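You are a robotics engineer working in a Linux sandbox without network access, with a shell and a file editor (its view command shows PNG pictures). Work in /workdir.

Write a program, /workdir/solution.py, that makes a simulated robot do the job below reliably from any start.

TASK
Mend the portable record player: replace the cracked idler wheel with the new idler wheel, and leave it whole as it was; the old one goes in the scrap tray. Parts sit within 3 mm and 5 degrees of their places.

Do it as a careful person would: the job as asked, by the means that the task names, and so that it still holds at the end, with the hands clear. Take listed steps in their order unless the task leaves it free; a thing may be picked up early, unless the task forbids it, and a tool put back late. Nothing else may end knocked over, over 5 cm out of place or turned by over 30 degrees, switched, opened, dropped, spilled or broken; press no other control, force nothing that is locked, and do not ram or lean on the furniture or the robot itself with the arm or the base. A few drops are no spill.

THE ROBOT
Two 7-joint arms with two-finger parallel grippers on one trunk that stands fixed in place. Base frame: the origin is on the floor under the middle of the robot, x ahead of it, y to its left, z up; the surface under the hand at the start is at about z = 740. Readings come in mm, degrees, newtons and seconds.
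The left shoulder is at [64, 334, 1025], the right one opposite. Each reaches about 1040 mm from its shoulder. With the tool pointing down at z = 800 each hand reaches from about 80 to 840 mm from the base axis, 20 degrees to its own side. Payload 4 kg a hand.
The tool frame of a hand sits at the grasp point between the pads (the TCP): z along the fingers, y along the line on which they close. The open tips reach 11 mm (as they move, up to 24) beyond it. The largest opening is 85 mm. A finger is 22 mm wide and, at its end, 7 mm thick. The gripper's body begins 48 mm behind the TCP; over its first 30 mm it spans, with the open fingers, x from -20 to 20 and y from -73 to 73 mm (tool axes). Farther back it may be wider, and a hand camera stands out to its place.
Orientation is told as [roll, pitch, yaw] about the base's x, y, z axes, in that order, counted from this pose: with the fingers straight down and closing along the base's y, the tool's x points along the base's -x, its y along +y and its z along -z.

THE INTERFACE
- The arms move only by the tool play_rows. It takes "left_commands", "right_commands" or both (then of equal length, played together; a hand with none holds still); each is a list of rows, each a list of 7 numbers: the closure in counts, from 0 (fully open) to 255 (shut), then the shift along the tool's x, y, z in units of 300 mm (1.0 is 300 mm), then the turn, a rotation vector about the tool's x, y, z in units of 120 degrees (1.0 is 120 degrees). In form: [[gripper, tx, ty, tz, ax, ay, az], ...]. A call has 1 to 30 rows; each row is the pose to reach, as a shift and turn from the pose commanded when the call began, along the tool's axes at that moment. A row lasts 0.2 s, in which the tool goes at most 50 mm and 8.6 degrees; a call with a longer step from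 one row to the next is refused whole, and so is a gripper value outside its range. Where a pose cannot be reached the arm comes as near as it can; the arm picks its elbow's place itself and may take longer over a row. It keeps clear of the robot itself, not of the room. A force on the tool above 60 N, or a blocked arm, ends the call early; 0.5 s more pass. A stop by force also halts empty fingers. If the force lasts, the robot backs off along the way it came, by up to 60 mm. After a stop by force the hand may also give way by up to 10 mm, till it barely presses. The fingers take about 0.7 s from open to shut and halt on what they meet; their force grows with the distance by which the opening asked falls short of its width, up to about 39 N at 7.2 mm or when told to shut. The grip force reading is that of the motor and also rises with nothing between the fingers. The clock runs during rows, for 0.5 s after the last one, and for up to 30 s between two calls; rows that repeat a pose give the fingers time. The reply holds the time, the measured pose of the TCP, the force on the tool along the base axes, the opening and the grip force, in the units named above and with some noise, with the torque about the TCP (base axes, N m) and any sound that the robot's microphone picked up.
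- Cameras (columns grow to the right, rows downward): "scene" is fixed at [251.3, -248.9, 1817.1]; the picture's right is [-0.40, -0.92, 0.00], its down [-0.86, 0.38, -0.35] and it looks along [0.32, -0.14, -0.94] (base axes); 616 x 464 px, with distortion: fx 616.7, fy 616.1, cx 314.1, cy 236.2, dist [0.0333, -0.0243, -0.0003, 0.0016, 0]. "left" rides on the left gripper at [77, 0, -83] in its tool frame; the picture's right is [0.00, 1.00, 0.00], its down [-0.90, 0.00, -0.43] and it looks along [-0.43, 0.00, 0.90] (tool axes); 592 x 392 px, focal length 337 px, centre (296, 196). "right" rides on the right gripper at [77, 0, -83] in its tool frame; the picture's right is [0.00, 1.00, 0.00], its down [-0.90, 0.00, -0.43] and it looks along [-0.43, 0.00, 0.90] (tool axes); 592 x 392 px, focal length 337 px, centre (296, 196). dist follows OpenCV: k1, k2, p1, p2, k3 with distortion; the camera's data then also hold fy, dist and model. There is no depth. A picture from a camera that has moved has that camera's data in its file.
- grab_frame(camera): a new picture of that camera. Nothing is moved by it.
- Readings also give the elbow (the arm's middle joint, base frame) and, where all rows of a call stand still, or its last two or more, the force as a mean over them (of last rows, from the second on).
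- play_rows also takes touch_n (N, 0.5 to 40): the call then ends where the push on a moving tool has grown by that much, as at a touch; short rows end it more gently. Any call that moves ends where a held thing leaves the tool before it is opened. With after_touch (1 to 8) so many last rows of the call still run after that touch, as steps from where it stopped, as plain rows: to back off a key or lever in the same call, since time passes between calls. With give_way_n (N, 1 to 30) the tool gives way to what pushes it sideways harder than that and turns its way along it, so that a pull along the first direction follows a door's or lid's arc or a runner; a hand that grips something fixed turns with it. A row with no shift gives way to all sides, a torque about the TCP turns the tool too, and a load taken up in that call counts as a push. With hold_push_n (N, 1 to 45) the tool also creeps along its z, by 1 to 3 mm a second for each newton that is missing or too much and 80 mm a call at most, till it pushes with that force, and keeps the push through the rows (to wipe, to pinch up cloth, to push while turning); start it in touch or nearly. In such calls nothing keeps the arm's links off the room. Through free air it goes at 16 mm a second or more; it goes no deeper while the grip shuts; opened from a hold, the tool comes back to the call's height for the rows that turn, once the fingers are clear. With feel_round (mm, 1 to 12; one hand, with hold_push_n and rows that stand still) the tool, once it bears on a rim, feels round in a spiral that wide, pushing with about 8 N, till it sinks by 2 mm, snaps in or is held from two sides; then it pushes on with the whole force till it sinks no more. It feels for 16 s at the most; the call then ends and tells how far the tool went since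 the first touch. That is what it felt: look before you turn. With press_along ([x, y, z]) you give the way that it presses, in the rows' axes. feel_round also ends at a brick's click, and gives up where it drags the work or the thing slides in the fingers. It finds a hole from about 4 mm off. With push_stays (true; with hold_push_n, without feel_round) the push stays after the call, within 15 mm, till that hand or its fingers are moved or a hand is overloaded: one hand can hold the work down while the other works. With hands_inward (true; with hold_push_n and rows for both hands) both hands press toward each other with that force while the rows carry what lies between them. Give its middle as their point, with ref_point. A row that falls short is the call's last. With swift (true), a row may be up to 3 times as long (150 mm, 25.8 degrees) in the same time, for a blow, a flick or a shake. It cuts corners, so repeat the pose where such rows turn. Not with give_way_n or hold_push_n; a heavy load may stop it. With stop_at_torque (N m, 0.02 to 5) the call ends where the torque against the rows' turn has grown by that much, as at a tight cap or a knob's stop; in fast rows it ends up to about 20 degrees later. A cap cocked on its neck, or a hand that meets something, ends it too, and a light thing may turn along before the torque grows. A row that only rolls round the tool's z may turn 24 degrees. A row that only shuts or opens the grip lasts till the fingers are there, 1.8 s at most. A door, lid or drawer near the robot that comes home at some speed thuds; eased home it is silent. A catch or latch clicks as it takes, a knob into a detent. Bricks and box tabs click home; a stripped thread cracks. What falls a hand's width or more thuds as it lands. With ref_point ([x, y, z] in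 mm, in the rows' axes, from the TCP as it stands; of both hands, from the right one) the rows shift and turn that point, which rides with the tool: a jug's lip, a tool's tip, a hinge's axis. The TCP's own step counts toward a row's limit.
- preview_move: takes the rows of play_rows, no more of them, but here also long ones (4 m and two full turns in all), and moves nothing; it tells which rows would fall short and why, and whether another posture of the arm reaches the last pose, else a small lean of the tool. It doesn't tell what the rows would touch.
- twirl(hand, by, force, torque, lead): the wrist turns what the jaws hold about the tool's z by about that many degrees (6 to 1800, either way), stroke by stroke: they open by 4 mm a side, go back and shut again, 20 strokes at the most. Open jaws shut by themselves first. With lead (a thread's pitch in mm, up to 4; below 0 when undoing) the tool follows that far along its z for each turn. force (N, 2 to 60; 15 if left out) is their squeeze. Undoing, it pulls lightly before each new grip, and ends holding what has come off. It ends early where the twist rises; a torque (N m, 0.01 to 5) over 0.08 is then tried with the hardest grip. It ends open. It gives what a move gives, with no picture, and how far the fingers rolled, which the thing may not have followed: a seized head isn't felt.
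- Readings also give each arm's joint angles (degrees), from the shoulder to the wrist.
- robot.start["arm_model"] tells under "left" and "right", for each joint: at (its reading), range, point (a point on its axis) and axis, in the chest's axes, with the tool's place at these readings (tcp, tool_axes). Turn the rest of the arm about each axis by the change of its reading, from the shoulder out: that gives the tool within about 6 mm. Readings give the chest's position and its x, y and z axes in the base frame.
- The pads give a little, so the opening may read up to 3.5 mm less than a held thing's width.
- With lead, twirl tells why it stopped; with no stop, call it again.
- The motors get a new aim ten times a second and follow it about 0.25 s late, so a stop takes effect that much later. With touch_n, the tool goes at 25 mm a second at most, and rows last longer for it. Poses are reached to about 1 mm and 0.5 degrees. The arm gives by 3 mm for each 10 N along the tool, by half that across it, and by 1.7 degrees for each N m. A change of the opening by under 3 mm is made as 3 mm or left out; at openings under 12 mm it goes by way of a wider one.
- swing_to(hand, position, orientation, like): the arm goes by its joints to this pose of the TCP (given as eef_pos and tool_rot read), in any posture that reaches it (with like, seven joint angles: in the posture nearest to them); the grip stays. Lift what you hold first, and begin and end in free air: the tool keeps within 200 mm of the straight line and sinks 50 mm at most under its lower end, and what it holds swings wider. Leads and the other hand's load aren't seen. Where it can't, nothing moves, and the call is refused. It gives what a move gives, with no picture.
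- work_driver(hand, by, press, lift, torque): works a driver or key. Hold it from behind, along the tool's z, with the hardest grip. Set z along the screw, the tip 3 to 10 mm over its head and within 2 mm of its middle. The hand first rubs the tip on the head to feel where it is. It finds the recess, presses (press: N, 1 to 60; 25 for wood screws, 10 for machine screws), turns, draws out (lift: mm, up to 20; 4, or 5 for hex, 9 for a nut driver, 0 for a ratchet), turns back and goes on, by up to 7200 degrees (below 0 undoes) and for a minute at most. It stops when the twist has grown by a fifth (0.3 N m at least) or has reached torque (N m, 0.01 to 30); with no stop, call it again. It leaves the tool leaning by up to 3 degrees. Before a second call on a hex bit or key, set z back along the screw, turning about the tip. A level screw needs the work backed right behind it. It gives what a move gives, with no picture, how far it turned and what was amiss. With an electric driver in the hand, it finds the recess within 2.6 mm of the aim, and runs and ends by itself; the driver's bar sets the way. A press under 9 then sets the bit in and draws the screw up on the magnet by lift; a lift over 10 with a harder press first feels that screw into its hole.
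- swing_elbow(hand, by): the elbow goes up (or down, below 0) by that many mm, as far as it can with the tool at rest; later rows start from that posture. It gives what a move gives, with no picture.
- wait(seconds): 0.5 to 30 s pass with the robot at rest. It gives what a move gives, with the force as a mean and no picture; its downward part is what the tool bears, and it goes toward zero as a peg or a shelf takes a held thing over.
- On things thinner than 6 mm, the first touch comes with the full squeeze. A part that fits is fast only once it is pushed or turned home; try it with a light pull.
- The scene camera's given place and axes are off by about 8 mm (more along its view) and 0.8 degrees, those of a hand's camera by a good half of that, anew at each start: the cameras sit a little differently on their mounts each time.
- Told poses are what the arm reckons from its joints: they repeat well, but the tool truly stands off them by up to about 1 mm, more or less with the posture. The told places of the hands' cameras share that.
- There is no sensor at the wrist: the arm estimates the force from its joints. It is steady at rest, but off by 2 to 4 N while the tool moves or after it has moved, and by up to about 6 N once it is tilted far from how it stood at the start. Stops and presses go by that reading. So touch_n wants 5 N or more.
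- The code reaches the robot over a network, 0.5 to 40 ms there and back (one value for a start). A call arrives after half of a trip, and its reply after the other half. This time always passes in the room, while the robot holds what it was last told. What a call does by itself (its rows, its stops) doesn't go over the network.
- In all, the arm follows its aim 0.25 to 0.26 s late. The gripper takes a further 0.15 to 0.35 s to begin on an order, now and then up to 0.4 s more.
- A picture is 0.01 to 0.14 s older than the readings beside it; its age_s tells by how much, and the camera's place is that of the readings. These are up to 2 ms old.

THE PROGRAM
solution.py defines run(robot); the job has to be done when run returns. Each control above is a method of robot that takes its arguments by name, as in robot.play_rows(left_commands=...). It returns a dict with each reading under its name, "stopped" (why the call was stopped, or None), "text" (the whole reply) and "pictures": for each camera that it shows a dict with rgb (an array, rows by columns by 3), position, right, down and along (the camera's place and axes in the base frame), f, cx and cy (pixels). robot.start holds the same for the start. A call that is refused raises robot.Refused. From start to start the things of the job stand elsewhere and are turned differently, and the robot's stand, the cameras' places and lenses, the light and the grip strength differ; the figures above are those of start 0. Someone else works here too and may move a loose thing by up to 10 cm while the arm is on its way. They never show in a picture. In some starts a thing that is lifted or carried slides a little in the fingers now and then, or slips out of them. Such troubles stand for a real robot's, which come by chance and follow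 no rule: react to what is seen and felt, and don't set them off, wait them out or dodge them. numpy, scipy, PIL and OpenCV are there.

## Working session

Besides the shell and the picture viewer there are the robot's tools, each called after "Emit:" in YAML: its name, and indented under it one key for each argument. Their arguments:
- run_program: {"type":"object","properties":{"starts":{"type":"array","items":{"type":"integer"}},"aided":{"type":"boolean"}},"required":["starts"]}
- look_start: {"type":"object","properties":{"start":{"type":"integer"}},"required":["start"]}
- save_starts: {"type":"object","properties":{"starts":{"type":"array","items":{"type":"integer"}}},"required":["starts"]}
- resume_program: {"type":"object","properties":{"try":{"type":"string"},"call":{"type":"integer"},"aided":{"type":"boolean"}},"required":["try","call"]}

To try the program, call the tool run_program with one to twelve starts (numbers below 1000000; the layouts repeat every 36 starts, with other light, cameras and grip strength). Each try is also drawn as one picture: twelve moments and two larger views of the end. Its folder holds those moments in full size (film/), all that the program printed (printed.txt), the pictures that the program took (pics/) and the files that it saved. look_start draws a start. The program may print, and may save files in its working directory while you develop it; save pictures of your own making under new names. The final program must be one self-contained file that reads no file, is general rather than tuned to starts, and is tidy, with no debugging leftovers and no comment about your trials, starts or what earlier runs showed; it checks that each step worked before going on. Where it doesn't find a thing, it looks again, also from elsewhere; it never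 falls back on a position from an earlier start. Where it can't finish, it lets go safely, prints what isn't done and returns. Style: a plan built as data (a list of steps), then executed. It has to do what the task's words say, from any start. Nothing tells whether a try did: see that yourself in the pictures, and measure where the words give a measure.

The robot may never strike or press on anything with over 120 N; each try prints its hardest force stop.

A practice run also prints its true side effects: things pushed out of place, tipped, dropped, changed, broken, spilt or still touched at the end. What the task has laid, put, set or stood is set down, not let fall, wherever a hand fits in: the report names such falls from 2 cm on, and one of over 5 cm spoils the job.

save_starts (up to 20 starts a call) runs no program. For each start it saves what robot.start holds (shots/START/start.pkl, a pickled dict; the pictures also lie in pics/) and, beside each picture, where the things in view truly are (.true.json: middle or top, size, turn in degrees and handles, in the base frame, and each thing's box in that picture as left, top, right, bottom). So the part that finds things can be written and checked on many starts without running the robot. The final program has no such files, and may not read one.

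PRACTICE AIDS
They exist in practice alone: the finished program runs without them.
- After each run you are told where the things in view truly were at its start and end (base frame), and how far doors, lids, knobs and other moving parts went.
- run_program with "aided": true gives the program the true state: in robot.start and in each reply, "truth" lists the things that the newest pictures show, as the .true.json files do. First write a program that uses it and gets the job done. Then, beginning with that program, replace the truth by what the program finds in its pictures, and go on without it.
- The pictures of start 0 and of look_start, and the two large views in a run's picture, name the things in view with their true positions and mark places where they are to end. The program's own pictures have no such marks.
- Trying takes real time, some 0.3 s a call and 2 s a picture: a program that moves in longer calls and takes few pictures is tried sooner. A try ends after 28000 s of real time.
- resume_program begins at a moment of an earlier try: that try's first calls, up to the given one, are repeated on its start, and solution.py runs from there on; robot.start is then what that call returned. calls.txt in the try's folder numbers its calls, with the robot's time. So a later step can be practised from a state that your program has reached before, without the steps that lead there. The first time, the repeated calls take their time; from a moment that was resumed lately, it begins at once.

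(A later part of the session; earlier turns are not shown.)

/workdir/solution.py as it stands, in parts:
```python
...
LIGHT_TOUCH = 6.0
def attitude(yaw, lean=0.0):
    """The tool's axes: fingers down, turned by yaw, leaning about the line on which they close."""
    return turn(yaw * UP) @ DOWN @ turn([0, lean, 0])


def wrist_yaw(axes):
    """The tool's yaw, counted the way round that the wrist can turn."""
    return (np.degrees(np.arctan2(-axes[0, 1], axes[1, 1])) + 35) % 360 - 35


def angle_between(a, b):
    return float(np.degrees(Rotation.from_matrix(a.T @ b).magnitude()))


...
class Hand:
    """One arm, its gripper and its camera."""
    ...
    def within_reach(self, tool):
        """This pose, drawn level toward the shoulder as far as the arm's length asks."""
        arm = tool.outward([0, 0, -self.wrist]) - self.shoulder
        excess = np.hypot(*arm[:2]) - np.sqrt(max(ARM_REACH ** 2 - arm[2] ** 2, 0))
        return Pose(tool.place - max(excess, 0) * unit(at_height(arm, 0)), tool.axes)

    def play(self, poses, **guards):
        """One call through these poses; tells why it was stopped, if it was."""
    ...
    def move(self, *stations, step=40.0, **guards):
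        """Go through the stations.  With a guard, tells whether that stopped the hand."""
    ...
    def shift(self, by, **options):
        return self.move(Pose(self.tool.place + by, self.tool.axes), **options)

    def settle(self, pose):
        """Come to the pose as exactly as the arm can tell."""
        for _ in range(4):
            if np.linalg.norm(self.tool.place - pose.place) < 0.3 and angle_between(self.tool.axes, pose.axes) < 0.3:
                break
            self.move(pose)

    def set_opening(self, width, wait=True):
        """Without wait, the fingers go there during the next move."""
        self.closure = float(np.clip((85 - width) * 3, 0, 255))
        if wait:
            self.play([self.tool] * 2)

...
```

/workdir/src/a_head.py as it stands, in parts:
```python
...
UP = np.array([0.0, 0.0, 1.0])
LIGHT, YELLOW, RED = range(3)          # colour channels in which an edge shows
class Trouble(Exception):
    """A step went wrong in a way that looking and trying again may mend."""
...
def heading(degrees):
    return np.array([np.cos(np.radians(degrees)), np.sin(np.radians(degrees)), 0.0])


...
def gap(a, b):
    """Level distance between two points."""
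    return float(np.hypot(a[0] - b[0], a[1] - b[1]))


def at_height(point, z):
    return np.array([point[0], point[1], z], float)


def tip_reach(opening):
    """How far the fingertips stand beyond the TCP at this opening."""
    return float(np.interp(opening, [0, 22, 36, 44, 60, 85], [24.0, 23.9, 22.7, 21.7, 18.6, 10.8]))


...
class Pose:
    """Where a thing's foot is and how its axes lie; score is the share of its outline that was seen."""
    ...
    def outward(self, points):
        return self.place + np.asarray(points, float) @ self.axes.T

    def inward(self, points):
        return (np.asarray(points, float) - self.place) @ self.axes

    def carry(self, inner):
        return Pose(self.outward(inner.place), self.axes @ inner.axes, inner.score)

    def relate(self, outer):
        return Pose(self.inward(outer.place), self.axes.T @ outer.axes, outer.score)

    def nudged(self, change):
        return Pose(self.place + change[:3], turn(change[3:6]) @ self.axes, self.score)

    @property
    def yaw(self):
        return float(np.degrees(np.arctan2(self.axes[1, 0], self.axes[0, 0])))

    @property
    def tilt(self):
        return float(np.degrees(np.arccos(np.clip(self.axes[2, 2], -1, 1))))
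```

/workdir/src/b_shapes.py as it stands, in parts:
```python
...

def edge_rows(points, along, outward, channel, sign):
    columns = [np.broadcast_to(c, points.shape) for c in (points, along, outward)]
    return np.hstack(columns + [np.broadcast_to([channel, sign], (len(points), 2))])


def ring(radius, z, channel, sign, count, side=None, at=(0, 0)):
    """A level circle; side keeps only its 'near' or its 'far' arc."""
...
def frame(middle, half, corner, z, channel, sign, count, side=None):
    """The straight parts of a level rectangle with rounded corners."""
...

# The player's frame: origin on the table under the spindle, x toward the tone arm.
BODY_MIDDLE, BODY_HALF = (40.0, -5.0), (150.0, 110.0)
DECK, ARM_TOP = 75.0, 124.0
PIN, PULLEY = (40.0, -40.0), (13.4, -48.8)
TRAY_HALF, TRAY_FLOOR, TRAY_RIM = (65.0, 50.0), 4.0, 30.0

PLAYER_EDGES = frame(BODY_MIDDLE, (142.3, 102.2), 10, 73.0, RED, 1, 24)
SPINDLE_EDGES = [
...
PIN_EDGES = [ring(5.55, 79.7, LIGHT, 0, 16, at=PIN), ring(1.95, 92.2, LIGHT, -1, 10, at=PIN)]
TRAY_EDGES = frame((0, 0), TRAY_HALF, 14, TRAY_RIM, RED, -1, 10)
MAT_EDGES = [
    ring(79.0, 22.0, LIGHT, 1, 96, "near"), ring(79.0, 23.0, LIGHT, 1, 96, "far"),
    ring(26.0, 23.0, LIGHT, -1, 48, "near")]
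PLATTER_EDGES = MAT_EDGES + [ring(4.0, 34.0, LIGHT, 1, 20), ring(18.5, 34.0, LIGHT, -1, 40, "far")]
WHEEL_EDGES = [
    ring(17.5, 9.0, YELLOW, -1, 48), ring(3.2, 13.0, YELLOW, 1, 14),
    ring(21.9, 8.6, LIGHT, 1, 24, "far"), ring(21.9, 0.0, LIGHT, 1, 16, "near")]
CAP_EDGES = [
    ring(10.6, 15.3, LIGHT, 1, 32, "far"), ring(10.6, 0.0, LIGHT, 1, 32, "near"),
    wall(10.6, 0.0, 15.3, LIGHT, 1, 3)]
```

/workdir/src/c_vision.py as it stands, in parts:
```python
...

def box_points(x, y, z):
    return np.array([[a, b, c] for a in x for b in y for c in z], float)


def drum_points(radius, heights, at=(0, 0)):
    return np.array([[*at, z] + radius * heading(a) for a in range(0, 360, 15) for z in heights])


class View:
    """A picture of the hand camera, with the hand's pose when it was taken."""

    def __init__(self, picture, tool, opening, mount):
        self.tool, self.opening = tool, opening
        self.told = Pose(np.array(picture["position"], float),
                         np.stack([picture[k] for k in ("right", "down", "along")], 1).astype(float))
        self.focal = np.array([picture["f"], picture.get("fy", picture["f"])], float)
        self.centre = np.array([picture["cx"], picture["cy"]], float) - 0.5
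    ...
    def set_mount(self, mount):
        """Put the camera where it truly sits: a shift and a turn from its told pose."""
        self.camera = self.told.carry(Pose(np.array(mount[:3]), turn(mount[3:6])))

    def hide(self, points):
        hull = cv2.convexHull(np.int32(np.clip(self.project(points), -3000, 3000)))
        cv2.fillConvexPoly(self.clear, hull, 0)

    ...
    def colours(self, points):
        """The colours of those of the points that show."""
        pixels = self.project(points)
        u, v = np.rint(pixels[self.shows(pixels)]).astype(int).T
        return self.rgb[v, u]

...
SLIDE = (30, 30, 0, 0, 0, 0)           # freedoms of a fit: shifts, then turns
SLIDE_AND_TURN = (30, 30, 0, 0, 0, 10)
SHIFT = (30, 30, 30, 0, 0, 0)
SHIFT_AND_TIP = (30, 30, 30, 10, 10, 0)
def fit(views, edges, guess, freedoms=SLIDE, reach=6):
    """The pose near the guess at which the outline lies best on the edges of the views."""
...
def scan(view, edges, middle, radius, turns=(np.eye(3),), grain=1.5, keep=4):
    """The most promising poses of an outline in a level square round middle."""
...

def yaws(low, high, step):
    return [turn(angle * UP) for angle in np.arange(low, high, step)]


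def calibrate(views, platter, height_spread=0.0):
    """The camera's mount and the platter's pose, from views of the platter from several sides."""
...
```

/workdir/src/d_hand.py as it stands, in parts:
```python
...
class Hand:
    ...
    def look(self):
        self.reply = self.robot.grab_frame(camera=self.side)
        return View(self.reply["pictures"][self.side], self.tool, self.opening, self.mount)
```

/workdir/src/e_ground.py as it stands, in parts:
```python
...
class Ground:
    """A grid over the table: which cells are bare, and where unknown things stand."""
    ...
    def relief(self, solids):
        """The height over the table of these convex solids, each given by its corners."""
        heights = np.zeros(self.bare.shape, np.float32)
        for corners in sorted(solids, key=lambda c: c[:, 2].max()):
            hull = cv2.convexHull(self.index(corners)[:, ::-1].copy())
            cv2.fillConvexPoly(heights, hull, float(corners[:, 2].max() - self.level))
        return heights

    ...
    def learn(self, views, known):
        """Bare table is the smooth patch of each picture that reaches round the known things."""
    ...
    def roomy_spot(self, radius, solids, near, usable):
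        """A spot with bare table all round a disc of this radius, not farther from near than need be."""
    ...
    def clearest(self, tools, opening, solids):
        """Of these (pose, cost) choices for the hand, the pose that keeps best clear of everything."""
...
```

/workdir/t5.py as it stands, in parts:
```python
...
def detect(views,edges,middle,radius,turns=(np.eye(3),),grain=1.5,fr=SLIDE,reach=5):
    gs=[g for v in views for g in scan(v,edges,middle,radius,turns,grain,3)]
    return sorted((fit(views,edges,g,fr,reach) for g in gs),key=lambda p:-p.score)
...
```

```bash
cd /workdir; python3 - <<'E'
s=open('src/b_shapes.py').read()
a=s.index("WHEEL_EDGES"); b=s.index("CAP_EDGES")
s=s[:a]+'''TYRE_EDGES = [ring(21.9, 8.6, LIGHT, 1, 24, "far"), ring(21.9, 0.0, LIGHT, 1, 16, "near")]
OLD_WHEEL_EDGES = TYRE_EDGES + [ring(17.5, 9.0, YELLOW, -1, 48), ring(3.2, 13.0, YELLOW, 1, 14)]
NEW_WHEEL_EDGES = TYRE_EDGES + [ring(17.5, 9.0, LIGHT, -1, 48), ring(3.2, 13.0, LIGHT, 1, 14)]
'''+s[b:]
s=s.replace("frame((0, 0), TRAY_HALF, 14, TRAY_RIM, RED, -1, 10)","frame((0, 0), (64.5, 49.5), 10, TRAY_RIM, RED, -1, 12)")
open('src/b_shapes.py','w').write(s)
s=open('src/a_head.py').read()
s=s.replace('''    @property
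    def yaw(self):''','''    def raised(self, by):
        return Pose(self.place + by * UP, self.axes, self.score)

    @property
    def yaw(self):''')
open('src/a_head.py','w').write(s)
s=open('src/c_vision.py').read()
s=s.replace('''def yaws(low''','''def detect(views, edges, middle, radius, turns=(np.eye(3),), grain=1.5, freedoms=SLIDE):
    """Poses of an outline near middle, with the one that fits all the views best first."""
    guesses = [guess for view in views for guess in scan(view, edges, middle, radius, turns, grain)]
    return sorted((fit(views, edges, guess, freedoms, 2 + 2 * grain) for guess in guesses), key=lambda p: -p.score)


def colour_at(views, points):
    seen = np.vstack([view.colours(points) for view in views])
    return np.median(seen, 0) + 1 if len(seen) else np.full(3, np.nan)


def yaws(low''')
open('src/c_vision.py','w').write(s)
E
cat > src/f_job.py <<'E'
# ---------------------------------------------------------------- the job

PLAYER, TABLE, TRAY, ELSEWHERE = "player", "table", "tray", "elsewhere"
TABLE_HEIGHT = 740.0                   # roughly; the hand feels for it
TRAVEL, OVERVIEW, SWEEP = 195.0, 300.0, 380.0          # heights of the hand over the table
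SWEEP_ROWS = ((450.0, 0), (620.0, 180), (330.0, 0))    # distance ahead, and turn of the camera
SURE = 0.6                             # share of an outline that has to be seen


def tyre_shade(views, pose):
    """Brightness of a wheel's tyre against its brass: the worn tyre is grey, the new one black."""
    tyre, brass = (colour_at(views, pose.outward(drum_points(r, (9,))))[1] for r in (19.8, 13))
    return tyre / brass


def is_orange(views, pose):
    red, green, _ = colour_at(views, pose.outward(drum_points(32, (TRAY_FLOOR,))))
    return 0.33 < green / red < 0.63


def is_dark(views, pose):
    return colour_at(views, pose.outward(drum_points(5, (9,))))[1] < 0.8 * colour_at(
        views, pose.outward(drum_points(21, (0,))))[1]


@dataclass(eq=False)
class Part:
    name: str
    edges: list
    looks_right: callable
    drums: tuple                       # radius and height of the discs that make it up
    width: float                       # where the fingers take it
    pinch: float                       # height of the fingertips over its foot
    peg: str                           # what it sits on in the player
    seat: float                        # height of its foot there, over the table
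    entry: float                       # how far above that it meets the peg
    pose: Pose = None
    hold: Pose = None                  # its pose in the hand
    lost: bool = True

    def solids(self, pose):
        return [pose.outward(drum_points(radius, (0, height))) for radius, height in self.drums]

    @property
    def radius(self):
        return self.drums[0][0]


class Job:
    """What is known of the things on the table, and the skills that the plan calls on."""

    def __init__(self, robot):
        self.hand, self.idle_hand = Hand(robot, "right"), Hand(robot, "left")
        wheel = (((22, 9), (8, 13)), 43.5, 1.8, "pin", 79.5, 13.0)
        self.parts = {part.name: part for part in (
            Part("cap", CAP_EDGES, is_dark, ((11, 17),), 21.3, 3.0, "spindle", 113.0, 11.0),
            Part("platter", PLATTER_EDGES, lambda views, pose: True,
                 ((86, 22), (19, 34)), 37.0, 24.3, "spindle", 78.0, 28.5),
            Part("old wheel", OLD_WHEEL_EDGES, lambda views, pose: tyre_shade(views, pose) > 0.82, *wheel),
            Part("new wheel", NEW_WHEEL_EDGES, lambda views, pose: tyre_shade(views, pose) < 0.82, *wheel))}
        self.pegs = {"spindle": np.zeros(3), "pin": np.array([*PIN, 0.0])}
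        self.level = TABLE_HEIGHT
        self.player = self.tray = self.ground = self.held = None

    # ---- where things are

    def seat_of(self, part):
        return Pose(self.player.outward(at_height(self.pegs[part.peg], part.seat)))

    def site_of(self, part):
        if part.lost or part is self.held:
            return ELSEWHERE
        if np.linalg.norm(part.pose.place - self.seat_of(part).place) < 3:
            return PLAYER
        if self.tray and (abs(self.tray.inward(part.pose.place)) < [*TRAY_HALF, 12]).all():
            return TRAY
        return TABLE if abs(part.pose.place[2] - self.level) < 3 and part.pose.tilt < 3 else ELSEWHERE

    def solids(self, without=None):
        """Everything known that the hand may run into, as the corners of convex solids."""
        solids = [self.player.outward(corners) for corners in PLAYER_SOLIDS]
        solids += [self.tray.outward(corners) for corners in TRAY_SOLIDS if self.tray]
        for part in self.parts.values():
            if part not in (without, self.held) and not part.lost:
                solids += part.solids(part.pose)
        return solids

    def work_yaw(self):
        """The hand's yaw at which the fingers pass between the spindle and the pulley."""
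        return (self.player.yaw + 170 - 20) % 180 + 20

    def yaws_at(self, place):
        """The yaws that the wrist allows there."""
        bearing = Pose(place, np.eye(3)).place - self.hand.shoulder
        bearing = np.degrees(np.arctan2(bearing[1], bearing[0]))
        return np.arange(max(0, bearing + 5), min(305, bearing + 330), 10)

    # ---- moving and looking

    def travel(self, goal):
        """Go up, across by way of the robot's own side of the table, and down to the goal."""
        here, height = self.hand.tool, self.level + TRAVEL
        start, end = (pose.raised(max(height - pose.place[2], 0)) for pose in (here, goal))
        stations = [start, end, goal]
        nearer, farther = sorted((start.place, end.place), key=lambda place: place[0])
        if farther[0] - nearer[0] > 40 and abs(farther[1] - nearer[1]) > 100:
            yaw = (wrist_yaw(here.axes) + wrist_yaw(goal.axes)) / 2
            stations.insert(1, Pose(np.array([nearer[0], farther[1], max(nearer[2], farther[2])]), attitude(yaw)))
        self.hand.move(*map(self.hand.within_reach, stations), step=25 if self.held else 40)

    def look(self):
        view = self.hand.look()
        if self.held:
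            self.check_hold(view)
            for corners in self.held.solids(view.tool.carry(self.held.hold)):
                view.hide(corners)
        return view

    def look_down_on(self, place, height, yaw):
        """A picture in which this place shows above the fingers."""
        self.travel(Pose(at_height(place + 45 * heading(yaw), self.level + height), attitude(yaw)))
        return self.look()

    def overview(self, place):
        """Pictures of the surroundings of a place from three sides, taken from above everything."""
        height = self.level + OVERVIEW
        self.hand.move(self.hand.within_reach(self.hand.tool.raised(max(height - self.hand.tool.place[2], 0))))
        return [self.look_down_on(place, OVERVIEW, self.yaws_at(place)[0] + yaw) for yaw in (0, 100, 200)]

    def sweep(self, ahead, turned):
        """Pictures from high over the table, from one side of it to the other."""
        height = self.level + SWEEP
        self.hand.move(self.hand.within_reach(self.hand.tool.raised(height - self.hand.tool.place[2])))
        views = []
        for side in (20, -240, -500, -760):
            place = np.array([ahead, side, height])
            self.travel(Pose(place, attitude(self.yaws_at(place)[0] + turned)))
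            views.append(self.look())
        return views

    def work_area(self, height=0.0):
        """Middle and half width of a square that holds all that the hand can reach on the table."""
        return np.array([620.0, self.hand.shoulder[1] - 40, self.level + height]), 540

    # ---- finding things

    def stow_idle_hand(self):
        hand = self.idle_hand
        aside = Pose(hand.shoulder + [340, 90, 125], hand.tool.axes)
        hand.move(Pose(at_height(hand.tool.place, aside.place[2]), aside.axes), aside)
        self.hand.reply = hand.reply

    def find_platter(self):
        platter = self.parts["platter"]
        for row in SWEEP_ROWS:
            views = self.sweep(*row)
            found = [pose for view in views
                     for pose in detect([view], MAT_EDGES, *self.work_area(platter.seat), grain=3, freedoms=SHIFT)
                     if pose.score > 0.75 and abs(pose.place[2] - self.level - platter.seat) < 35]
            if found:
                self.first_views = views
                platter.pose = Pose(at_height(max(found, key=lambda p: p.score).place, self.level + platter.seat))
                return
        raise Trouble("the player is nowhere to be seen")

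    def gauge_player(self):
        """Look at the platter from all sides and feel its cap: that fixes the camera, the heights and the player."""
        platter, cap = self.parts["platter"], self.parts["cap"]
        self.hand.set_opening(85, wait=False)
        views = []
        for yaw, offset in ((0, (0, 0, 162)), (0, (0, 0, 90)), (45, (40, 40, 115)), (90, (0, 0, 162)),
                            (90, (0, 0, 90)), (135, (-40, 40, 115)), (180, (0, 0, 122))):
            goal = Pose(platter.pose.place + offset, attitude(self.yaws_at(platter.pose.place)[0] + yaw))
            (self.hand.move if views else self.travel)(goal)
            views.append(self.hand.look())
        self.hand.mount, platter.pose = calibrate(views, platter.pose)
        self.player = self.player_in(views, platter.pose.place, 6)
        self.cap_top = self.feel_top(platter.pose.place + (CAP_TOP - platter.seat) * UP, 20)
        self.level = self.cap_top - CAP_TOP
        self.hand.mount, platter.pose = calibrate(views, Pose(at_height(platter.pose.place, self.level + platter.seat)))
        self.player = Pose(at_height(platter.pose.place, self.level), self.player_in(views, platter.pose.place, 6).axes)
        for part in (cap, platter, self.parts["old wheel"]):
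            part.pose, part.lost = self.seat_of(part), False

    def player_in(self, views, near, radius):
        guesses = scan(views[0], PLAYER_EDGES, at_height(near, self.level), radius, yaws(-180, 180, 2), 2.5)
        best = max((fit(views, PLAYER_EDGES, g, SLIDE_AND_TURN, 8) for g in guesses), key=lambda p: p.score, default=None)
        if best is None or best.score < 0.3:
            raise Trouble("the player's outline doesn't show")
        return best

    def survey_table(self):
        """Find the tray, the new wheel and the bare table, from more sides if need be."""
        wheel, views = self.parts["new wheel"], self.first_views
        for view in views:
            view.set_mount(self.hand.mount)
        for row in SWEEP_ROWS[1:] + (None,):
            if not self.tray:
                self.tray = self.tray_in(views, *self.work_area())
            if wheel.lost:
                self.pick_out(wheel, views, *self.work_area())
            if self.tray and not wheel.lost:
                self.ground = Ground(self.level)
                self.ground.learn(views, self.solids())
                return
            if row:
                views += self.sweep(*row)
        raise Trouble("the tray or the new wheel is nowhere to be seen")

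    def tray_in(self, views, middle, radius, turns=yaws(0, 180, 15)):
        found = detect(views, TRAY_EDGES, middle, radius, turns, 4, SLIDE_AND_TURN)
        return next((pose for pose in found if pose.score > 0.45 and is_orange(views, pose)), None)

    def pick_out(self, part, views, middle, radius):
        """Look for the part in these views: on the table round middle, and on whatever else it may lie."""
        areas = [(at_height(middle, self.level), radius), (self.player.outward([*BODY_MIDDLE, DECK]), 170),
                 (self.seat_of(part).place, 4)]
        platter = self.parts["platter"]
        if part is not platter and platter is not self.held:
            areas.append((platter.pose.place + 23 * UP, 85))
        others = [other for other in self.parts.values() if other is not part and not other.lost]
        grain = 3 if part is platter else 1.3
        found = [pose for area in areas for pose in detect(views, part.edges, *area, grain=grain)
                 if pose.score > SURE and part.looks_right(views, pose) and self.is_borne(part, pose)
                 and all(np.linalg.norm(pose.place - other.pose.place) > 15 for other in others)]
        if found:
            part.pose, part.lost = max(found, key=lambda p: p.score), False

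    def is_borne(self, part, pose):
        """Whether there is something at this place and height for the part to lie on."""
        if self.ground is None:
            return abs(pose.place[2] - self.level) < 3
        if np.linalg.norm(pose.place - self.seat_of(part).place) < 5:
            return True
        where = tuple(self.ground.index(pose.place))
        top = self.level + self.ground.relief(self.solids(part))[where]
        return abs(pose.place[2] - top) < 6 and not self.ground.strange[where]

    def search(self, part):
        """Look round the place where the part was last known, then all over the table."""
        self.hand.set_opening(85, wait=False)
        self.pick_out(part, self.overview(part.pose.place), part.pose.place, 240)
        for row in SWEEP_ROWS:
            if part.lost:
                self.pick_out(part, self.sweep(*row), *self.work_area())
        if part.lost:
            raise Trouble(f"the {part.name} is nowhere to be seen")

    def follow(self, part):
        """Look at the part from close by; it has to be about where it was thought to be."""
        views, before = [self.look()], part.pose
        found = [fit(views, part.edges, before)] + detect(views, part.edges, before.place, 15, [before.axes], 3)
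        best = max(found, key=lambda p: p.score)
        if best.score < SURE:
            part.lost = True
            raise Trouble(f"the {part.name} isn't where it was")
        part.pose = best
        if gap(best.place, before.place) > 12:
            raise Trouble(f"the {part.name} has moved")

    # ---- taking and putting

    def choose_grasp(self, part):
        """The hand's pose in the part's frame: upright if that is in reach, else leaning just enough."""
        choices = []
        seated = self.site_of(part) == PLAYER
        for yaw in [self.work_yaw()] if seated else self.yaws_at(part.pose.place):
            for lean in (0,) if seated else (0, 8, 14, 20, 26, -8, -14, -20, -26, -32):
                axes, off_middle = attitude(yaw, lean), np.clip(0.4 * lean, -6, 6)
                contact = np.array([-np.sign(axes[2, 0]) * abs(off_middle), 0, tip_reach(part.width)])
                height = part.pinch + (11 - abs(off_middle)) * abs(np.sin(np.radians(lean)))
                tool = part.pose.carry(Pose(height * UP - axes @ contact, axes))
                if gap(self.hand.within_reach(tool).place, tool.place) == 0:
                    choices.append((tool, 0.5 * abs(lean) + 0.002 * abs(yaw - self.work_yaw())))
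        return part.pose.relate(self.ground.clearest(choices, part.width + 20, self.solids(part)))

    def take(self, part):
        grasp, seated = self.choose_grasp(part), self.site_of(part) == PLAYER
        self.hand.set_opening(part.width + 20, wait=False)
        self.travel(part.pose.carry(grasp).raised(75))
        for rise in (25, 0):
            self.follow(part)
            if self.hand.move(self.hand.within_reach(part.pose.carry(grasp).raised(rise)), step=4, touch_n=9):
                raise Trouble(f"the fingers met something on their way to the {part.name}")
        self.hand.settle(part.pose.carry(grasp))
        self.hand.set_opening(0)
        view = self.hand.look()
        pose = fit([view], part.edges, part.pose)
        if abs(self.hand.opening - part.width) > 3 or pose.score < SURE or gap(pose.place, part.pose.place) > 4:
            self.hand.set_opening(part.width + 20)
            raise Trouble(f"the fingers didn't get the {part.name}")
        if seated:
            self.pegs[part.peg] = at_height(self.player.inward(pose.place), 0)
        self.held, part.hold = part, view.tool.relate(pose)
        self.hand.sounds.clear()
        self.hand.move(self.hand.within_reach(self.hand.tool.raised(35)), step=2.5 if seated else 6)
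        if seated and self.hand.push < -15:
            self.hand.shift(-35 * UP, step=2.5, touch_n=-self.hand.push)
            self.release()
            raise Trouble(f"the {part.name} doesn't come off")

    def check_hold(self, view):
        """Make sure that the part is still in the hand, and follow it if it has slid there."""
        part = self.held
        if abs(self.hand.opening - part.width) > 8:
            raise Trouble(f"the {part.name} has slipped out")
        expected = view.tool.carry(part.hold)
        steady = fit([view], part.edges, expected, (0.01, 0.01, 0, 0, 0, 0), 3)
        seen = fit([view], part.edges, expected, SHIFT_AND_TIP if part.radius > 20 else SLIDE, 12)
        if seen.score > max(steady.score + 0.25, SURE):
            part.hold = view.tool.relate(seen)

    def carrying(self, place, yaw, lean=None):
        """The hand's pose that has the held part at this place: level, unless a lean is given."""
        part = self.held
        if lean is None:
            lean = np.degrees(np.arctan2(part.hold.axes[0, 2], -part.hold.axes[2, 2]))
        axes = attitude(yaw, lean)
        tipped = Pose(place, axes @ part.hold.axes).tilt
        return Pose(place + part.radius * np.sin(np.radians(tipped)) * UP - axes @ part.hold.place, axes)

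    def choose_put(self, place, leans):
        tools = [(self.carrying(place, yaw, lean), 0.5 * abs(lean or 0) + 0.002 * abs(yaw - self.work_yaw()))
                 for yaw in self.yaws_at(place) for lean in leans]
        tools = [(tool, cost) for tool, cost in tools if gap(self.hand.within_reach(tool).place, tool.place) == 0]
        return self.ground.clearest(tools, self.held.width + 10, self.solids())

    def set_down(self, tool, floor):
        """Lower the held part until it is felt to stand, and let go of it."""
        if (self.hand.move(tool.raised(12), step=4, touch_n=9) or not
                self.hand.move(tool.raised(-10), step=1.5, touch_n=LIGHT_TOUCH) or
                self.hand.tool.place[2] > tool.place[2] + 8):
            self.ground.bare[self.ground.relief(self.held.solids(tool.carry(self.held.hold))) > 0] = False
            raise Trouble(f"the {self.held.name} didn't come to stand where it should")
        self.release(floor)

    def release(self, height=None):
        part = self.held
        place = self.hand.tool.outward(part.hold.place)
        part.pose = Pose(place if height is None else at_height(place, height))
        self.hand.set_opening(part.width + 10)
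        self.held = None
        self.hand.move(self.hand.within_reach(self.hand.tool.raised(40)), step=8)

    def room_for(self, part):
        solids, platter = self.solids(part), self.parts["platter"]
        if part is not platter and self.site_of(platter) == PLAYER and self.parts["old wheel"].hold is None:
            solids += platter.solids(Pose(self.room_for(platter)))
        return self.ground.roomy_spot(
            part.radius, solids, self.player.place,
            lambda cells: abs(np.linalg.norm((cells - self.hand.shoulder)[..., :2], axis=-1) - 470) < 170)

    def put_on_table(self, part):
        spot = self.room_for(part)
        tool = self.choose_put(spot, (None,))
        self.travel(tool.raised(90))
        self.look()
        self.set_down(self.carrying(spot, wrist_yaw(tool.axes)), self.level)

    def put_in_tray(self, part):
        leans = (0, 8, 14, 20, -8, -14, -20, -26, -32)
        tool = self.choose_put(self.tray.place + TRAY_FLOOR * UP, leans)
        self.travel(tool.raised(110))
        for rise in (45, 0):
            seen = self.tray_in([self.look()], self.tray.place, 12, [self.tray.axes])
            if not seen or gap(seen.place, self.tray.place) > 12:
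                self.tray = self.tray_in(self.overview(self.tray.place), self.tray.place, 200) or self.tray
                raise Trouble("the tray has moved")
            tool, self.tray = Pose(tool.place + seen.place - self.tray.place, tool.axes), seen
            if rise and self.hand.move(self.hand.within_reach(tool.raised(rise)), step=4, touch_n=9):
                raise Trouble("the hand met something over the tray")
        self.set_down(tool, self.level + TRAY_FLOOR)

    def put_on_player(self, part):
        yaw = self.work_yaw()
        self.travel(self.carrying(self.seat_of(part).place, yaw).raised(part.entry + 30))
        self.look()
        tool = self.carrying(self.seat_of(part).place, yaw)
        if angle_between(tool.axes, attitude(yaw)) > 6:
            self.put_on_table(part)
            raise Trouble(f"the {part.name} sits askew in the hand and has to be taken afresh")
        if self.hand.move(tool.raised(part.entry + 4), step=4, touch_n=9):
            raise Trouble(f"the {part.name} met something over the {part.peg}")
        self.hand.settle(tool.raised(part.entry + 4))
        for force in (8, 10, 20):
            above = self.hand.tool.place[2] - tool.place[2]
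            touched = self.hand.shift(-(above + 3 + 0.6 * force) * UP, step=1.5, touch_n=force)
            above = self.hand.tool.place[2] - tool.place[2]
            if above > part.entry - 3:
                self.hand.play([self.hand.tool] * 3, hold_push_n=10, feel_round=4)
            elif above < 2:
                break
        if not touched or abs(self.hand.tool.place[2] - tool.place[2]) > 2.5:
            raise Trouble(f"the {part.name} didn't go down on the {part.peg}")
        self.release(self.level + part.seat)

    def bring(self, name, site):
        """Get the part from wherever it is to this site, and see that it is there."""
        part = self.parts[name]
        if part.lost:
            self.search(part)
        if self.site_of(part) == site:
            return
        if part is not self.held:
            self.take(part)
        {TABLE: self.put_on_table, TRAY: self.put_in_tray, PLAYER: self.put_on_player}[site](part)
        self.follow(part)
        if self.site_of(part) != site:
            raise Trouble(f"the {name} didn't stay on the {site}")

    # ---- the cap's catch

    def feel_top(self, place, doubt):
        """The height at which the shut fingers touch, near this place."""
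        self.hand.set_opening(0, wait=False)
        start = Pose(place + (tip_reach(0) + doubt) * UP, attitude(self.work_yaw()))
        self.travel(start)
        self.hand.settle(start)
        if not self.hand.shift(-(2 * doubt + 4) * UP, step=1.5, touch_n=LIGHT_TOUCH):
            raise Trouble("the fingers didn't meet the cap")
        self.hand.shift(-1.5 * UP, step=1.5, touch_n=20)
        return self.hand.tool.place[2] - tip_reach(0)

    def press_cap_home(self):
        cap = self.parts["cap"]
        self.bring("cap", PLAYER)
        self.feel_top(at_height(cap.pose.place, self.cap_top), 8)
        for _ in range(12):
            if any("snap" in sound for sound in self.hand.sounds) or self.hand.push > 50:
                break
            self.hand.shift(-3 * UP, step=1.5, touch_n=20)
        proud = self.hand.tool.place[2] - tip_reach(0) - self.cap_top
        self.hand.shift(40 * UP, step=8)
        if proud > (1.5 if any("snap" in sound for sound in self.hand.sounds) else 0.5):
            raise Trouble("the cap didn't snap home")

    def check_and_withdraw(self):
        self.hand.set_opening(85, wait=False)
        self.travel(Pose(at_height(self.player.place, self.level + TRAVEL), attitude(self.work_yaw())))
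        for name in ("platter", "cap"):
            self.follow(self.parts[name])
            if self.site_of(self.parts[name]) != PLAYER:
                raise Trouble(f"the {name} isn't in its place")
        self.hand.move(self.hand.within_reach(self.hand.tool.raised(OVERVIEW - TRAVEL)))

    # ---- when something goes wrong

    def recover(self):
        """Take stock of what the hand holds, and get it up into free air."""
        part = self.held
        if part:
            self.hand.set_opening(0)
            if abs(self.hand.opening - part.width) > 8:
                part.pose, part.lost, self.held = Pose(self.hand.tool.outward(part.hold.place)), True, None
                self.hand.set_opening(part.width + 10)
        rise = max(self.level + TRAVEL - self.hand.tool.place[2], 0)
        self.hand.move(self.hand.within_reach(self.hand.tool.raised(rise)), step=15)

    def let_go(self):
        if self.held:
            self.put_on_table(self.held)
        self.recover()


E
cat > src/g_plan.py <<'E'
# ---------------------------------------------------------------- the plan

ATTEMPTS = 8

PLAN = [
    ("move the left hand out of the way", Job.stow_idle_hand),
    ("find the player", Job.find_platter),
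    ("gauge the player", Job.gauge_player),
    ("find the tray and the new wheel", Job.survey_table),
    ("pull the cap off and lay it aside", Job.bring, "cap", TABLE),
    ("lift the platter off and lay it aside", Job.bring, "platter", TABLE),
    ("put the old wheel in the scrap tray", Job.bring, "old wheel", TRAY),
    ("fit the new wheel", Job.bring, "new wheel", PLAYER),
    ("put the platter back", Job.bring, "platter", PLAYER),
    ("put the cap back", Job.bring, "cap", PLAYER),
    ("press the cap home", Job.press_cap_home),
    ("check the player and withdraw", Job.check_and_withdraw),
]


def attempt(robot, job, title, action, *arguments):
    """Try a step until it has worked, taking stock after each trouble."""
    for number in range(ATTEMPTS):
        try:
            if number:
                job.recover()
            action(job, *arguments)
            return True
        except (Trouble, robot.Refused) as trouble:
            print(f"{title}: {trouble}")
    return False


def run(robot):
    job = Job(robot)
    for index, step in enumerate(PLAN):
        if not attempt(robot, job, *step):
            attempt(robot, job, "let go safely", Job.let_go)
            print("Not done:", "; ".join(title for title, *_ in PLAN[index:]))
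            return
    print("The player is mended and whole; the old wheel is in the scrap tray.")
E
python3 - <<'E'
s=open('/workdir/src/b_shapes.py').read()
s=s.replace("DECK, ARM_TOP = 75.0, 124.0","DECK, CAP_TOP = 75.0, 129.6")
s=s.replace('''PLAYER_EDGES = frame''','''PLAYER_SOLIDS = [
    box_points((-110, 190), (-115, 105), (0, DECK)), box_points((125, 180), (-100, 100), (DECK, 124)),
    drum_points(11, (DECK, 96)), drum_points(4, (DECK, 124)), drum_points(4, (DECK, 91), at=PULLEY)]
TRAY_SOLIDS = [box_points(x, y, (0, TRAY_RIM)) for x, y in (
    ((-65, 65), (47, 50)), ((-65, 65), (-50, -47)), ((62, 65), (-50, 50)), ((-65, -62), (-50, 50)))]

PLAYER_EDGES = frame''')
c=open('/workdir/src/c_vision.py').read()
a=c.index("def box_points"); b=c.index("class View")
s=s.replace("def edge_rows(", "def edge_rows(",1).replace("# The player's frame", c[a:b]+"# The player's frame")
c=c[:a]+c[b:]
open('/workdir/src/b_shapes.py','w').write(s); open('/workdir/src/c_vision.py','w').write(c)
E
cat > dev.py <<'E'


# ================= development harness =================
import pickle as _pk, time as _tm, traceback as _tb
np.set_printoptions(suppress=True, precision=1, linewidth=200)
_log=open('log.txt','w'); _n=[0]; _truth={}; _J=[None]
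def _L(*a): print(*a,file=_log,flush=True)
_NAMES={'cap':'spindle cap','platter':'silver platter','old wheel':'cracked idler wheel','new wheel':'new idler wheel'}
_look=Hand.look
def _look2(self):
    v=_look(self); P=dict(self.reply['pictures'][self.side]); j=_J[0]
    P.update(tcp=v.tool.place,R=v.tool.axes,width=self.opening,truth=self.reply.get('truth'),mount=self.mount,
             held=j and j.held and (j.held.name,j.held.hold.place,j.held.hold.axes),
             parts=j and {n:(p.pose.place,p.pose.axes) for n,p in j.parts.items() if p.pose},player=j and j.player and (j.player.place,j.player.axes))
    _pk.dump(P,open(f'x_{_n[0]:03d}.pkl','wb'))
    for t in self.reply.get('truth') or []: _truth[t['name']]=t
    s=''
    if j and j.held and _NAMES[j.held.name] in [t['name'] for t in self.reply.get('truth') or []]:
        t=_truth[_NAMES[j.held.name]]; e=v.tool.carry(j.held.hold)
        s=f"held err {np.array(t['centre'])-e.outward([0,0,j.held.drums[-1][1]/2])} tilt {t['tilt']}/{e.tilt:.1f}"
    _L(f'      look {_n[0]}',v.tool.place,s); _n[0]+=1
    return v
Hand.look=_look2
_play=Hand.play
def _play2(self,poses,**g):
    r=_play(self,poses,**g); x=[l for l in self.reply['text'].split('\n') if not l.startswith(('left','right','chest','clock','stopped'))]
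    _L('      play',self.reply['clock'],len(poses),g or '',self.tool.place,round(wrist_yaw(self.tool.axes)),'w',self.opening,'F',self.reply[self.side+'_contact_force'],(r or '')[:(45 if 'as much as' in (r or '') else 400)],x or '')
    if any('heard' in l and 'pop' not in l and 'snap' not in l for l in x) or (r and 'as much as' not in r): print('  !',(r or '')[:120],x)
    return r
Hand.play=_play2
def _wrap(name):
    f=getattr(Job,name)
    def g(self,*a):
        _J[0]=self; _L('  >',name,*[getattr(x,'name',x) for x in a if not isinstance(x,(list,View,Pose))])
        p=a[0] if a and isinstance(a[0],Part) else self.held; h=p and p.hold
        try: r=f(self,*a)
        except Trouble as e: _L('  X',name,e); raise
        finally:
            if name in('follow','pick_out'): _L('    ',p.name,p.pose and p.pose.place,p.pose and round(p.pose.score,2),'lost' if p.lost else '',_truth.get(_NAMES[p.name],{}).get('centre',''))
        if name=='check_hold' and p.hold is not h:
            m=f'  slid {p.name} {p.hold.place-h.place} {angle_between(p.hold.axes,h.axes):.1f}'; _L(m); print(m)
        if name=='take': _L('     hold',p.hold.place,round(p.hold.score,2))
        if name=='gauge_player': _L('     level',self.level,'mount',self.hand.mount,'player',self.player.place,self.player.yaw)
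        if name in('tray_in','player_in'): _L('    ',r and (r.place,round(r.yaw),round(r.score,2)))
        return r
    setattr(Job,name,g)
    for i,s in enumerate(PLAN):
        if s[1] is f: PLAN[i]=(s[0],g,*s[2:])
for _k in 'find_platter gauge_player player_in survey_table tray_in pick_out search follow take check_hold release put_on_table put_in_tray put_on_player bring feel_top press_cap_home check_and_withdraw recover'.split(): _wrap(_k)
E
cat > mk.sh <<'E'
#!/bin/bash
cd /workdir; cat src/[a-g]_*.py > final.py
if [ "$1" = final ]; then cp final.py solution.py; else cat final.py dev.py $1 > solution.py; fi
python3 -c "exec(open('/workdir/final.py').read())" && wc -l final.py
E
chmod +x mk.sh; ./mk.sh; sed -i 's/\[a-e\]_/[a-g]_/' off.py
```

```text
1096 final.py
```

Emit:
run_program:
  starts: [4,14]
  aided: true

```text
start 4: the program crashed; ended at 13 s after 4 calls; force stops 0; side effects: none; picture: runs/008_start4/film.png
truly, at the start (base frame, mm): portable record player middle [599.0, -421.0, 801.0], turned -40.0 degrees; new idler wheel middle [596.0, -75.0, 746.0], turned 31.0 degrees; silver platter middle [571.0, -391.0, 835.0], turned -40.0 degrees; spindle cap middle [572.0, -391.0, 861.0], turned -40.0 degrees; idler scrap top [600.0, -771.0, 744.0], turned -117.0 degrees
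truly, at the end (base frame, mm): portable record player middle [599.0, -421.0, 801.0], turned -40.0 degrees; new idler wheel middle [596.0, -75.0, 746.0], turned 31.0 degrees; silver platter middle [571.0, -391.0, 835.0], turned -40.0 degrees; spindle cap middle [572.0, -391.0, 861.0], turned -40.0 degrees; idler scrap top [600.0, -771.0, 744.0], turned -117.0 degrees
Traceback (most recent call last):
  File "solution.py", line 1092, in run
    if not attempt(robot, job, *step):
           ~~~~~~~^^^^^^^^^^^^^^^^^^^
  File "solution.py", line 1082, in attempt
    action(job, *arguments)
    ~~~~~~^^^^^^^^^^^^^^^^^
  File "solution.py", line 1132, in g
    try: r=f(self,*a)
           ~^^^^^^^^^
  File "solution.py", line 747, in find_platter
    views = self.sweep(*row)
  File "solution.py", line 729, in sweep
    views.append(self.look())
                 ~~~~~~~~~^^
  File "solution.py", line 703, in look
    view = self.hand.look()
  File "solution.py", line 1107, in _look2
    v=_look(self); P=dict(self.reply['pictures'][self.side]); j=_J[0]
  File "solution.py", line 508, in look
    return View(self.reply["pictures"][self.side], self.tool, self.opening, self.mount)
                                                   ^^^^^^^^^
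  File "solution.py", line 442, in tool
    turned = Rotation.from_euler("xyz", self.reply[self.side + "_tool_rot"], degrees=True)
                                        ~~~~~~~~~~^^^^^^^^^^^^^^^^^^^^^^^^^
KeyError: 'right_tool_rot'

start 14: the program crashed; ended at 10 s after 4 calls; force stops 0; side effects: none; picture: runs/008_start14/film.png
truly, at the start (base frame, mm): portable record player middle [634.0, -337.0, 801.0], turned -121.0 degrees; new idler wheel middle [820.0, -2.0, 746.0], turned -2.0 degrees; silver platter middle [659.0, -305.0, 835.0], turned -121.0 degrees; spindle cap middle [659.0, -305.0, 861.0], turned -121.0 degrees; idler scrap top [694.0, -633.0, 744.0], turned -58.0 degrees
truly, at the end (base frame, mm): portable record player middle [634.0, -337.0, 801.0], turned -121.0 degrees; new idler wheel middle [820.0, -2.0, 746.0], turned -2.0 degrees; silver platter middle [659.0, -305.0, 835.0], turned -121.0 degrees; spindle cap middle [659.0, -305.0, 861.0], turned -121.0 degrees; idler scrap top [694.0, -633.0, 744.0], turned -58.0 degrees
Traceback (most recent call last):
  File "solution.py", line 1092, in run
    if not attempt(robot, job, *step):
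           ~~~~~~~^^^^^^^^^^^^^^^^^^^
  File "solution.py", line 1082, in attempt
    action(job, *arguments)
    ~~~~~~^^^^^^^^^^^^^^^^^
  File "solution.py", line 1132, in g
    try: r=f(self,*a)
           ~^^^^^^^^^
  File "solution.py", line 747, in find_platter
    views = self.sweep(*row)
  File "solution.py", line 729, in sweep
    views.append(self.look())
                 ~~~~~~~~~^^
  File "solution.py", line 703, in look
    view = self.hand.look()
  File "solution.py", line 1107, in _look2
    v=_look(self); P=dict(self.reply['pictures'][self.side]); j=_J[0]
  File "solution.py", line 508, in look
    return View(self.reply["pictures"][self.side], self.tool, self.opening, self.mount)
                                                   ^^^^^^^^^
  File "solution.py", line 442, in tool
    turned = Rotation.from_euler("xyz", self.reply[self.side + "_tool_rot"], degrees=True)
                                        ~~~~~~~~~~^^^^^^^^^^^^^^^^^^^^^^^^^
KeyError: 'right_tool_rot'
```

```bash
cd /workdir; python3 - <<'E'
s=open('src/d_hand.py').read()
s=s.replace('''        self.reply = self.robot.grab_frame(camera=self.side)
        return View(self.reply["pictures"][self.side], self.tool, self.opening, self.mount)
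''','''        picture = self.robot.grab_frame(camera=self.side)["pictures"][self.side]
        return View(picture, self.tool, self.opening, self.mount)
''')
open('src/d_hand.py','w').write(s)
s=open('dev.py').read()
s=s.replace('''    v=_look(self); P=dict(self.reply['pictures'][self.side]); j=_J[0]
''','''    R=self.robot.grab_frame(camera=self.side); P=dict(R['pictures'][self.side]); j=_J[0]; v=View(P,self.tool,self.opening,self.mount)
''').replace("self.reply.get('truth')","R.get('truth')")
open('dev.py','w').write(s)
E
./mk.sh; wc -l src/*
```

```text
1096 final.py
   81 src/a_head.py
   99 src/b_shapes.py
  217 src/c_vision.py
  113 src/d_hand.py
   81 src/e_ground.py
  464 src/f_job.py
   41 src/g_plan.py
 1096 total
```

Emit:
run_program:
  starts: [4,14]
  aided: true

```text
start 4: the program ran to its end; ended at 121 s after 81 calls; force stops 0; side effects: none; picture: runs/009_start4/film.png
truly, at the start (base frame, mm): portable record player middle [599.0, -421.0, 801.0], turned -40.0 degrees; new idler wheel middle [596.0, -75.0, 746.0], turned 31.0 degrees; silver platter middle [571.0, -391.0, 835.0], turned -40.0 degrees; spindle cap middle [572.0, -391.0, 861.0], turned -40.0 degrees; idler scrap top [600.0, -771.0, 744.0], turned -117.0 degrees
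truly, at the end (base frame, mm): portable record player middle [599.0, -421.0, 801.0], turned -40.0 degrees; new idler wheel middle [596.0, -75.0, 746.0], turned 31.0 degrees; silver platter middle [571.0, -391.0, 835.0], turned -40.0 degrees; spindle cap middle [572.0, -391.0, 861.0], turned -40.0 degrees; idler scrap top [600.0, -771.0, 744.0], turned -117.0 degrees; scrap tray middle [600.0, -771.0, 755.0], turned -117.0 degrees
find the player: the arm falls short
find the player: the arm falls short
find the player: the arm falls short
find the player: the arm falls short
find the player: the arm falls short
find the player: the arm falls short
find the player: the arm falls short
find the player: the arm falls short
Not done: find the player; gauge the player; find the tray and the new wheel; pull the cap off and lay it aside; lift the platter off and lay it aside; put the old wheel in the scrap tray; fit the new wheel; put the platter back; put the cap back; press the cap home; check the player and withdraw

start 14: the program ran to its end; ended at 1053 s after 199 calls; force stops 0; side effects: none; picture: runs/009_start14/film.png
truly, at the start (base frame, mm): portable record player middle [634.0, -337.0, 801.0], turned -121.0 degrees; new idler wheel middle [820.0, -2.0, 746.0], turned -2.0 degrees; silver platter middle [659.0, -305.0, 835.0], turned -121.0 degrees; spindle cap middle [659.0, -305.0, 861.0], turned -121.0 degrees; idler scrap top [694.0, -633.0, 744.0], turned -58.0 degrees
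truly, at the end (base frame, mm): portable record player middle [634.0, -337.0, 801.0], turned -121.0 degrees; new idler wheel middle [820.0, -2.0, 746.0], turned -2.0 degrees; silver platter middle [659.0, -305.0, 835.0], turned -121.0 degrees; spindle cap middle [659.0, -305.0, 861.0], turned -121.0 degrees; idler scrap top [694.0, -633.0, 744.0], turned -58.0 degrees
find the tray and the new wheel: the tray or the new wheel is nowhere to be seen
find the tray and the new wheel: the tray or the new wheel is nowhere to be seen
find the tray and the new wheel: the tray or the new wheel is nowhere to be seen
find the tray and the new wheel: the tray or the new wheel is nowhere to be seen
find the tray and the new wheel: the tray or the new wheel is nowhere to be seen
find the tray and the new wheel: the tray or the new wheel is nowhere to be seen
find the tray and the new wheel: the tray or the new wheel is nowhere to be seen
find the tray and the new wheel: the tray or the new wheel is nowhere to be seen
Not done: find the tray and the new wheel; pull the cap off and lay it aside; lift the platter off and lay it aside; put the old wheel in the scrap tray; fit the new wheel; put the platter back; put the cap back; press the cap home; check the player and withdraw
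```

```bash
cd /workdir; head -24 runs/009_start4/log.txt; head -60 runs/009_start14/log.txt; tail -8 runs/009_start4/calls.txt | cut -c1-300
```

```text
      play 4.9 15  [ 403.3  423.8 1149.6] 0 w 85.1 F [-2.8, 0.0, 0.7]  
  > find_platter
      play 6.2 4  [ 339.8 -521.8 1120.4] 0 w 85.1 F [0.1, -1.0, 0.2]  
      play 12.7 22  [ 450.5   19.9 1119.2] 47 w 85.1 F [1.4, 1.2, 0.0]  
      look 0 [ 450.5   19.9 1119.2] 
      play 15.4 11  [ 449.6 -240.3 1119.2] 19 w 85.1 F [0.1, 0.3, 0.6]  
      look 1 [ 449.6 -240.3 1119.2] 
      play 18.2 11  [ 450.  -499.6 1119.8] 0 w 85.1 F [0.5, 0.3, 1.1]  
      look 2 [ 450.  -499.6 1119.8] 
      play 19.9 11  [ 450.6 -575.4 1120. ] 0 w 85.1 F [-0.4, 2.1, 1.6]  
      play 20.6 5  [ 451.  -576.6 1121.2] 0 w 85.1 F [-0.7, 1.7, -0.3]  
  X find_platter the arm falls short
  > recover
      play 21.8 3  [ 451.1 -576.6 1121.2] 0 w 85.1 F [-0.8, 1.6, -0.3]  
  > find_platter
      play 22.9 3  [ 450.9 -576.2 1119.8] 0 w 85.1 F [-0.2, 1.8, -0.8]  
      play 27.1 19  [ 447.8   20.2 1120.1] 48 w 85.1 F [0.6, 0.6, 0.1]  
      look 3 [ 447.8   20.2 1120.1] 
      play 29.9 11  [ 449.9 -240.3 1120.3] 19 w 85.1 F [1.1, 0.1, 0.7]  
      look 4 [ 449.9 -240.3 1120.3] 
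      play 32.6 11  [ 449.3 -500.2 1119.9] 0 w 85.1 F [-0.3, 0.8, 0.7]  
      look 5 [ 449.3 -500.2 1119.9] 
      play 34.1 11  [ 449.1 -577.7 1119.6] 0 w 85.1 F [0.7, 1.3, 0.1]  
      play 34.9 5  [ 450.1 -578.1 1119.8] 0 w 85.1 F [0.1, 0.9, -0.3]  
      play 4.5 14  [ 403.1  424.6 1149.3] 0 w 85.2 F [0.3, -0.6, 0.6]  
  > find_platter
      play 5.6 3  [ 422.6 -463.2 1120.1] 0 w 85.2 F [-1.9, 1.0, 2.7]  
      play 9.5 17  [ 449.3   20.2 1119.2] 47 w 85.2 F [-1.1, -1.3, 1.3]  
      look 0 [ 449.3   20.2 1119.2] 
      play 12.3 11  [ 450.3 -240.  1120.5] 19 w 85.2 F [-1.4, -0.6, 1.0]  
      look 1 [ 450.3 -240.  1120.5] 
      play 15.1 11  [ 449.6 -500.1 1120.6] 0 w 85.2 F [-1.1, -1.0, 0.7]  
      look 2 [ 449.6 -500.1 1120.6] 
      play 17.8 11  [ 449.3 -759.5 1119.7] 0 w 85.2 F [-2.0, 0.0, -0.3]  
      look 3 [ 449.3 -759.5 1119.7] 
  > gauge_player
      play 25.9 23  [ 661.3 -301.1  980.7] 8 w 85.2 F [-0.5, -2.4, 0.8]  
      look 4 [ 661.3 -301.1  980.7] 
      play 27.2 4  [ 661.6 -301.6  908.3] 8 w 85.2 F [0.4, -0.9, 1.9]  
      look 5 [ 661.6 -301.6  908.3] 
      play 29.6 9  [ 701.4 -262.4  933.2] 53 w 85.2 F [0.3, -3.1, 0.9]  
      look 6 [ 701.4 -262.4  933.2] 
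      play 31.7 8  [ 661.9 -301.3  980.4] 98 w 85.2 F [0.4, 0.0, 1.3]  
      look 7 [ 661.9 -301.3  980.4] 
      play 33.1 4  [ 660.8 -301.9  907.1] 98 w 85.2 F [-1.5, -0.4, -1.7]  
      look 8 [ 660.8 -301.9  907.1] 
      play 35.2 8  [ 621.8 -260.6  933.8] 143 w 85.2 F [-0.7, -1.1, 0.3]  
      look 9 [ 621.8 -260.6  933.8] 
      play 37.6 9  [ 661.  -302.3  939.4] 188 w 85.2 F [-1.1, -0.7, 0.9]  
      look 10 [ 661.  -302.3  939.4] 
  > player_in [ 658.7 -304.2  818. ] 6
     (array([ 658.5, -304.6,  740. ]), -120, np.float64(0.81))
  > feel_top [ 658.7 -304.2  869.6] 20
      play 44.5 23  [ 659.2 -304.2  913.7] 49 w 0.0 F [-2.0, -0.7, 0.3]  
      play 45.6 3  [ 659.3 -304.4  913.7] 50 w 0.0 F [-2.1, -1.2, 1.5]  
      play 46.8 3  [ 658.6 -303.9  913.9] 49 w 0.0 F [-1.3, -2.7, 2.2]  
      play 47.9 3  [ 658.6 -304.4  913.4] 49 w 0.0 F [-0.7, -0.1, 1.5]  
      play 49.0 3  [ 658.6 -304.4  913.4] 49 w 0.0 F [-0.6, -0.1, 1.5]  
      play 53.1 30 {'touch_n': 6.0} [ 658.5 -304.1  893.5] 50 w 0.0 F [-1.0, -1.1, 2.1] stopped in row 18 (right hand): the force on  
      play 54.0 2 {'touch_n': 20} [ 658.5 -304.1  893.5] 50 w 0.0 F [-1.5, -1.2, 4.7]  
  > player_in [ 658.8 -304.2  817.9] 6
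     (array([ 658.5, -304.6,  739.9]), -120, np.float64(0.77))
     level 739.9 mount [-0.8 -0.3 -4.7 -0.1 -0.2 -0.4] player [ 658.8 -304.2  739.9] -120.4289114647237
  > survey_table
  > tray_in [ 620.  -375.   739.9] 540
     (array([ 692.6, -633.1,  739.9]), 121, np.float64(0.63))
  > pick_out new wheel [ 620.  -375.   739.9] 540
     new wheel None None lost [820.0, -2.0, 746.0]
      play 70.0 8  [ 647.1 -304.6 1118.7] 50 w 0.0 F [-0.7, -0.6, -0.9]  
      play 75.1 23  [ 560.9  -33.  1120.3] 210 w 0.0 F [1.0, -2.0, 0.1]  
      play 76.4 4  [ 556.   -20.6 1118.8] 218 w 0.0 F [0.0, 0.6, 1.3]  
      look 11 [ 556.   -20.6 1118.8] 
      play 79.4 12  [ 619.6 -239.7 1120.7] 195 w 0.0 F [-1.5, -0.9, 0.7]  
      look 12 [ 619.6 -239.7 1120.7] 
      play 82.1 11  [ 619.7 -500.8 1119.8] 180 w 0.0 F [0.6, -0.1, -0.7]  
      look 13 [ 619.7 -500.8 1119.8] 
      play 84.7 10  [ 528.2 -689.6 1120.6] 180 w 0.0 F [0.3, -0.7, 1.4]  
      look 14 [ 528.2 -689.6 1120.6] 
  > pick_out new wheel [ 620.  -375.   739.9] 540
     new wheel None None lost [820.0, -2.0, 746.0]
      play 109.6 3  [ 527.9 -689.4 1119.4] 180 w 0.0 F [0.1, -0.5, -0.3]  
      play 116.3 30  [ 331.    20.7 1122.4] 58 w 0.0 F [-2.1, 0.1, 2.1]  
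      play 117.0 1  [ 330.3   19.4 1119.8] 58 w 0.0 F [-2.5, 0.7, 0.6]  
      look 15 [ 330.3   19.4 1119.8] 
74 112.4 s grab_frame
75 115.1 s play_rows
76 115.1 s grab_frame
77 117.9 s play_rows
78 117.9 s grab_frame
79 119.5 s play_rows
80 120.2 s play_rows
81 121.3 s play_rows
```

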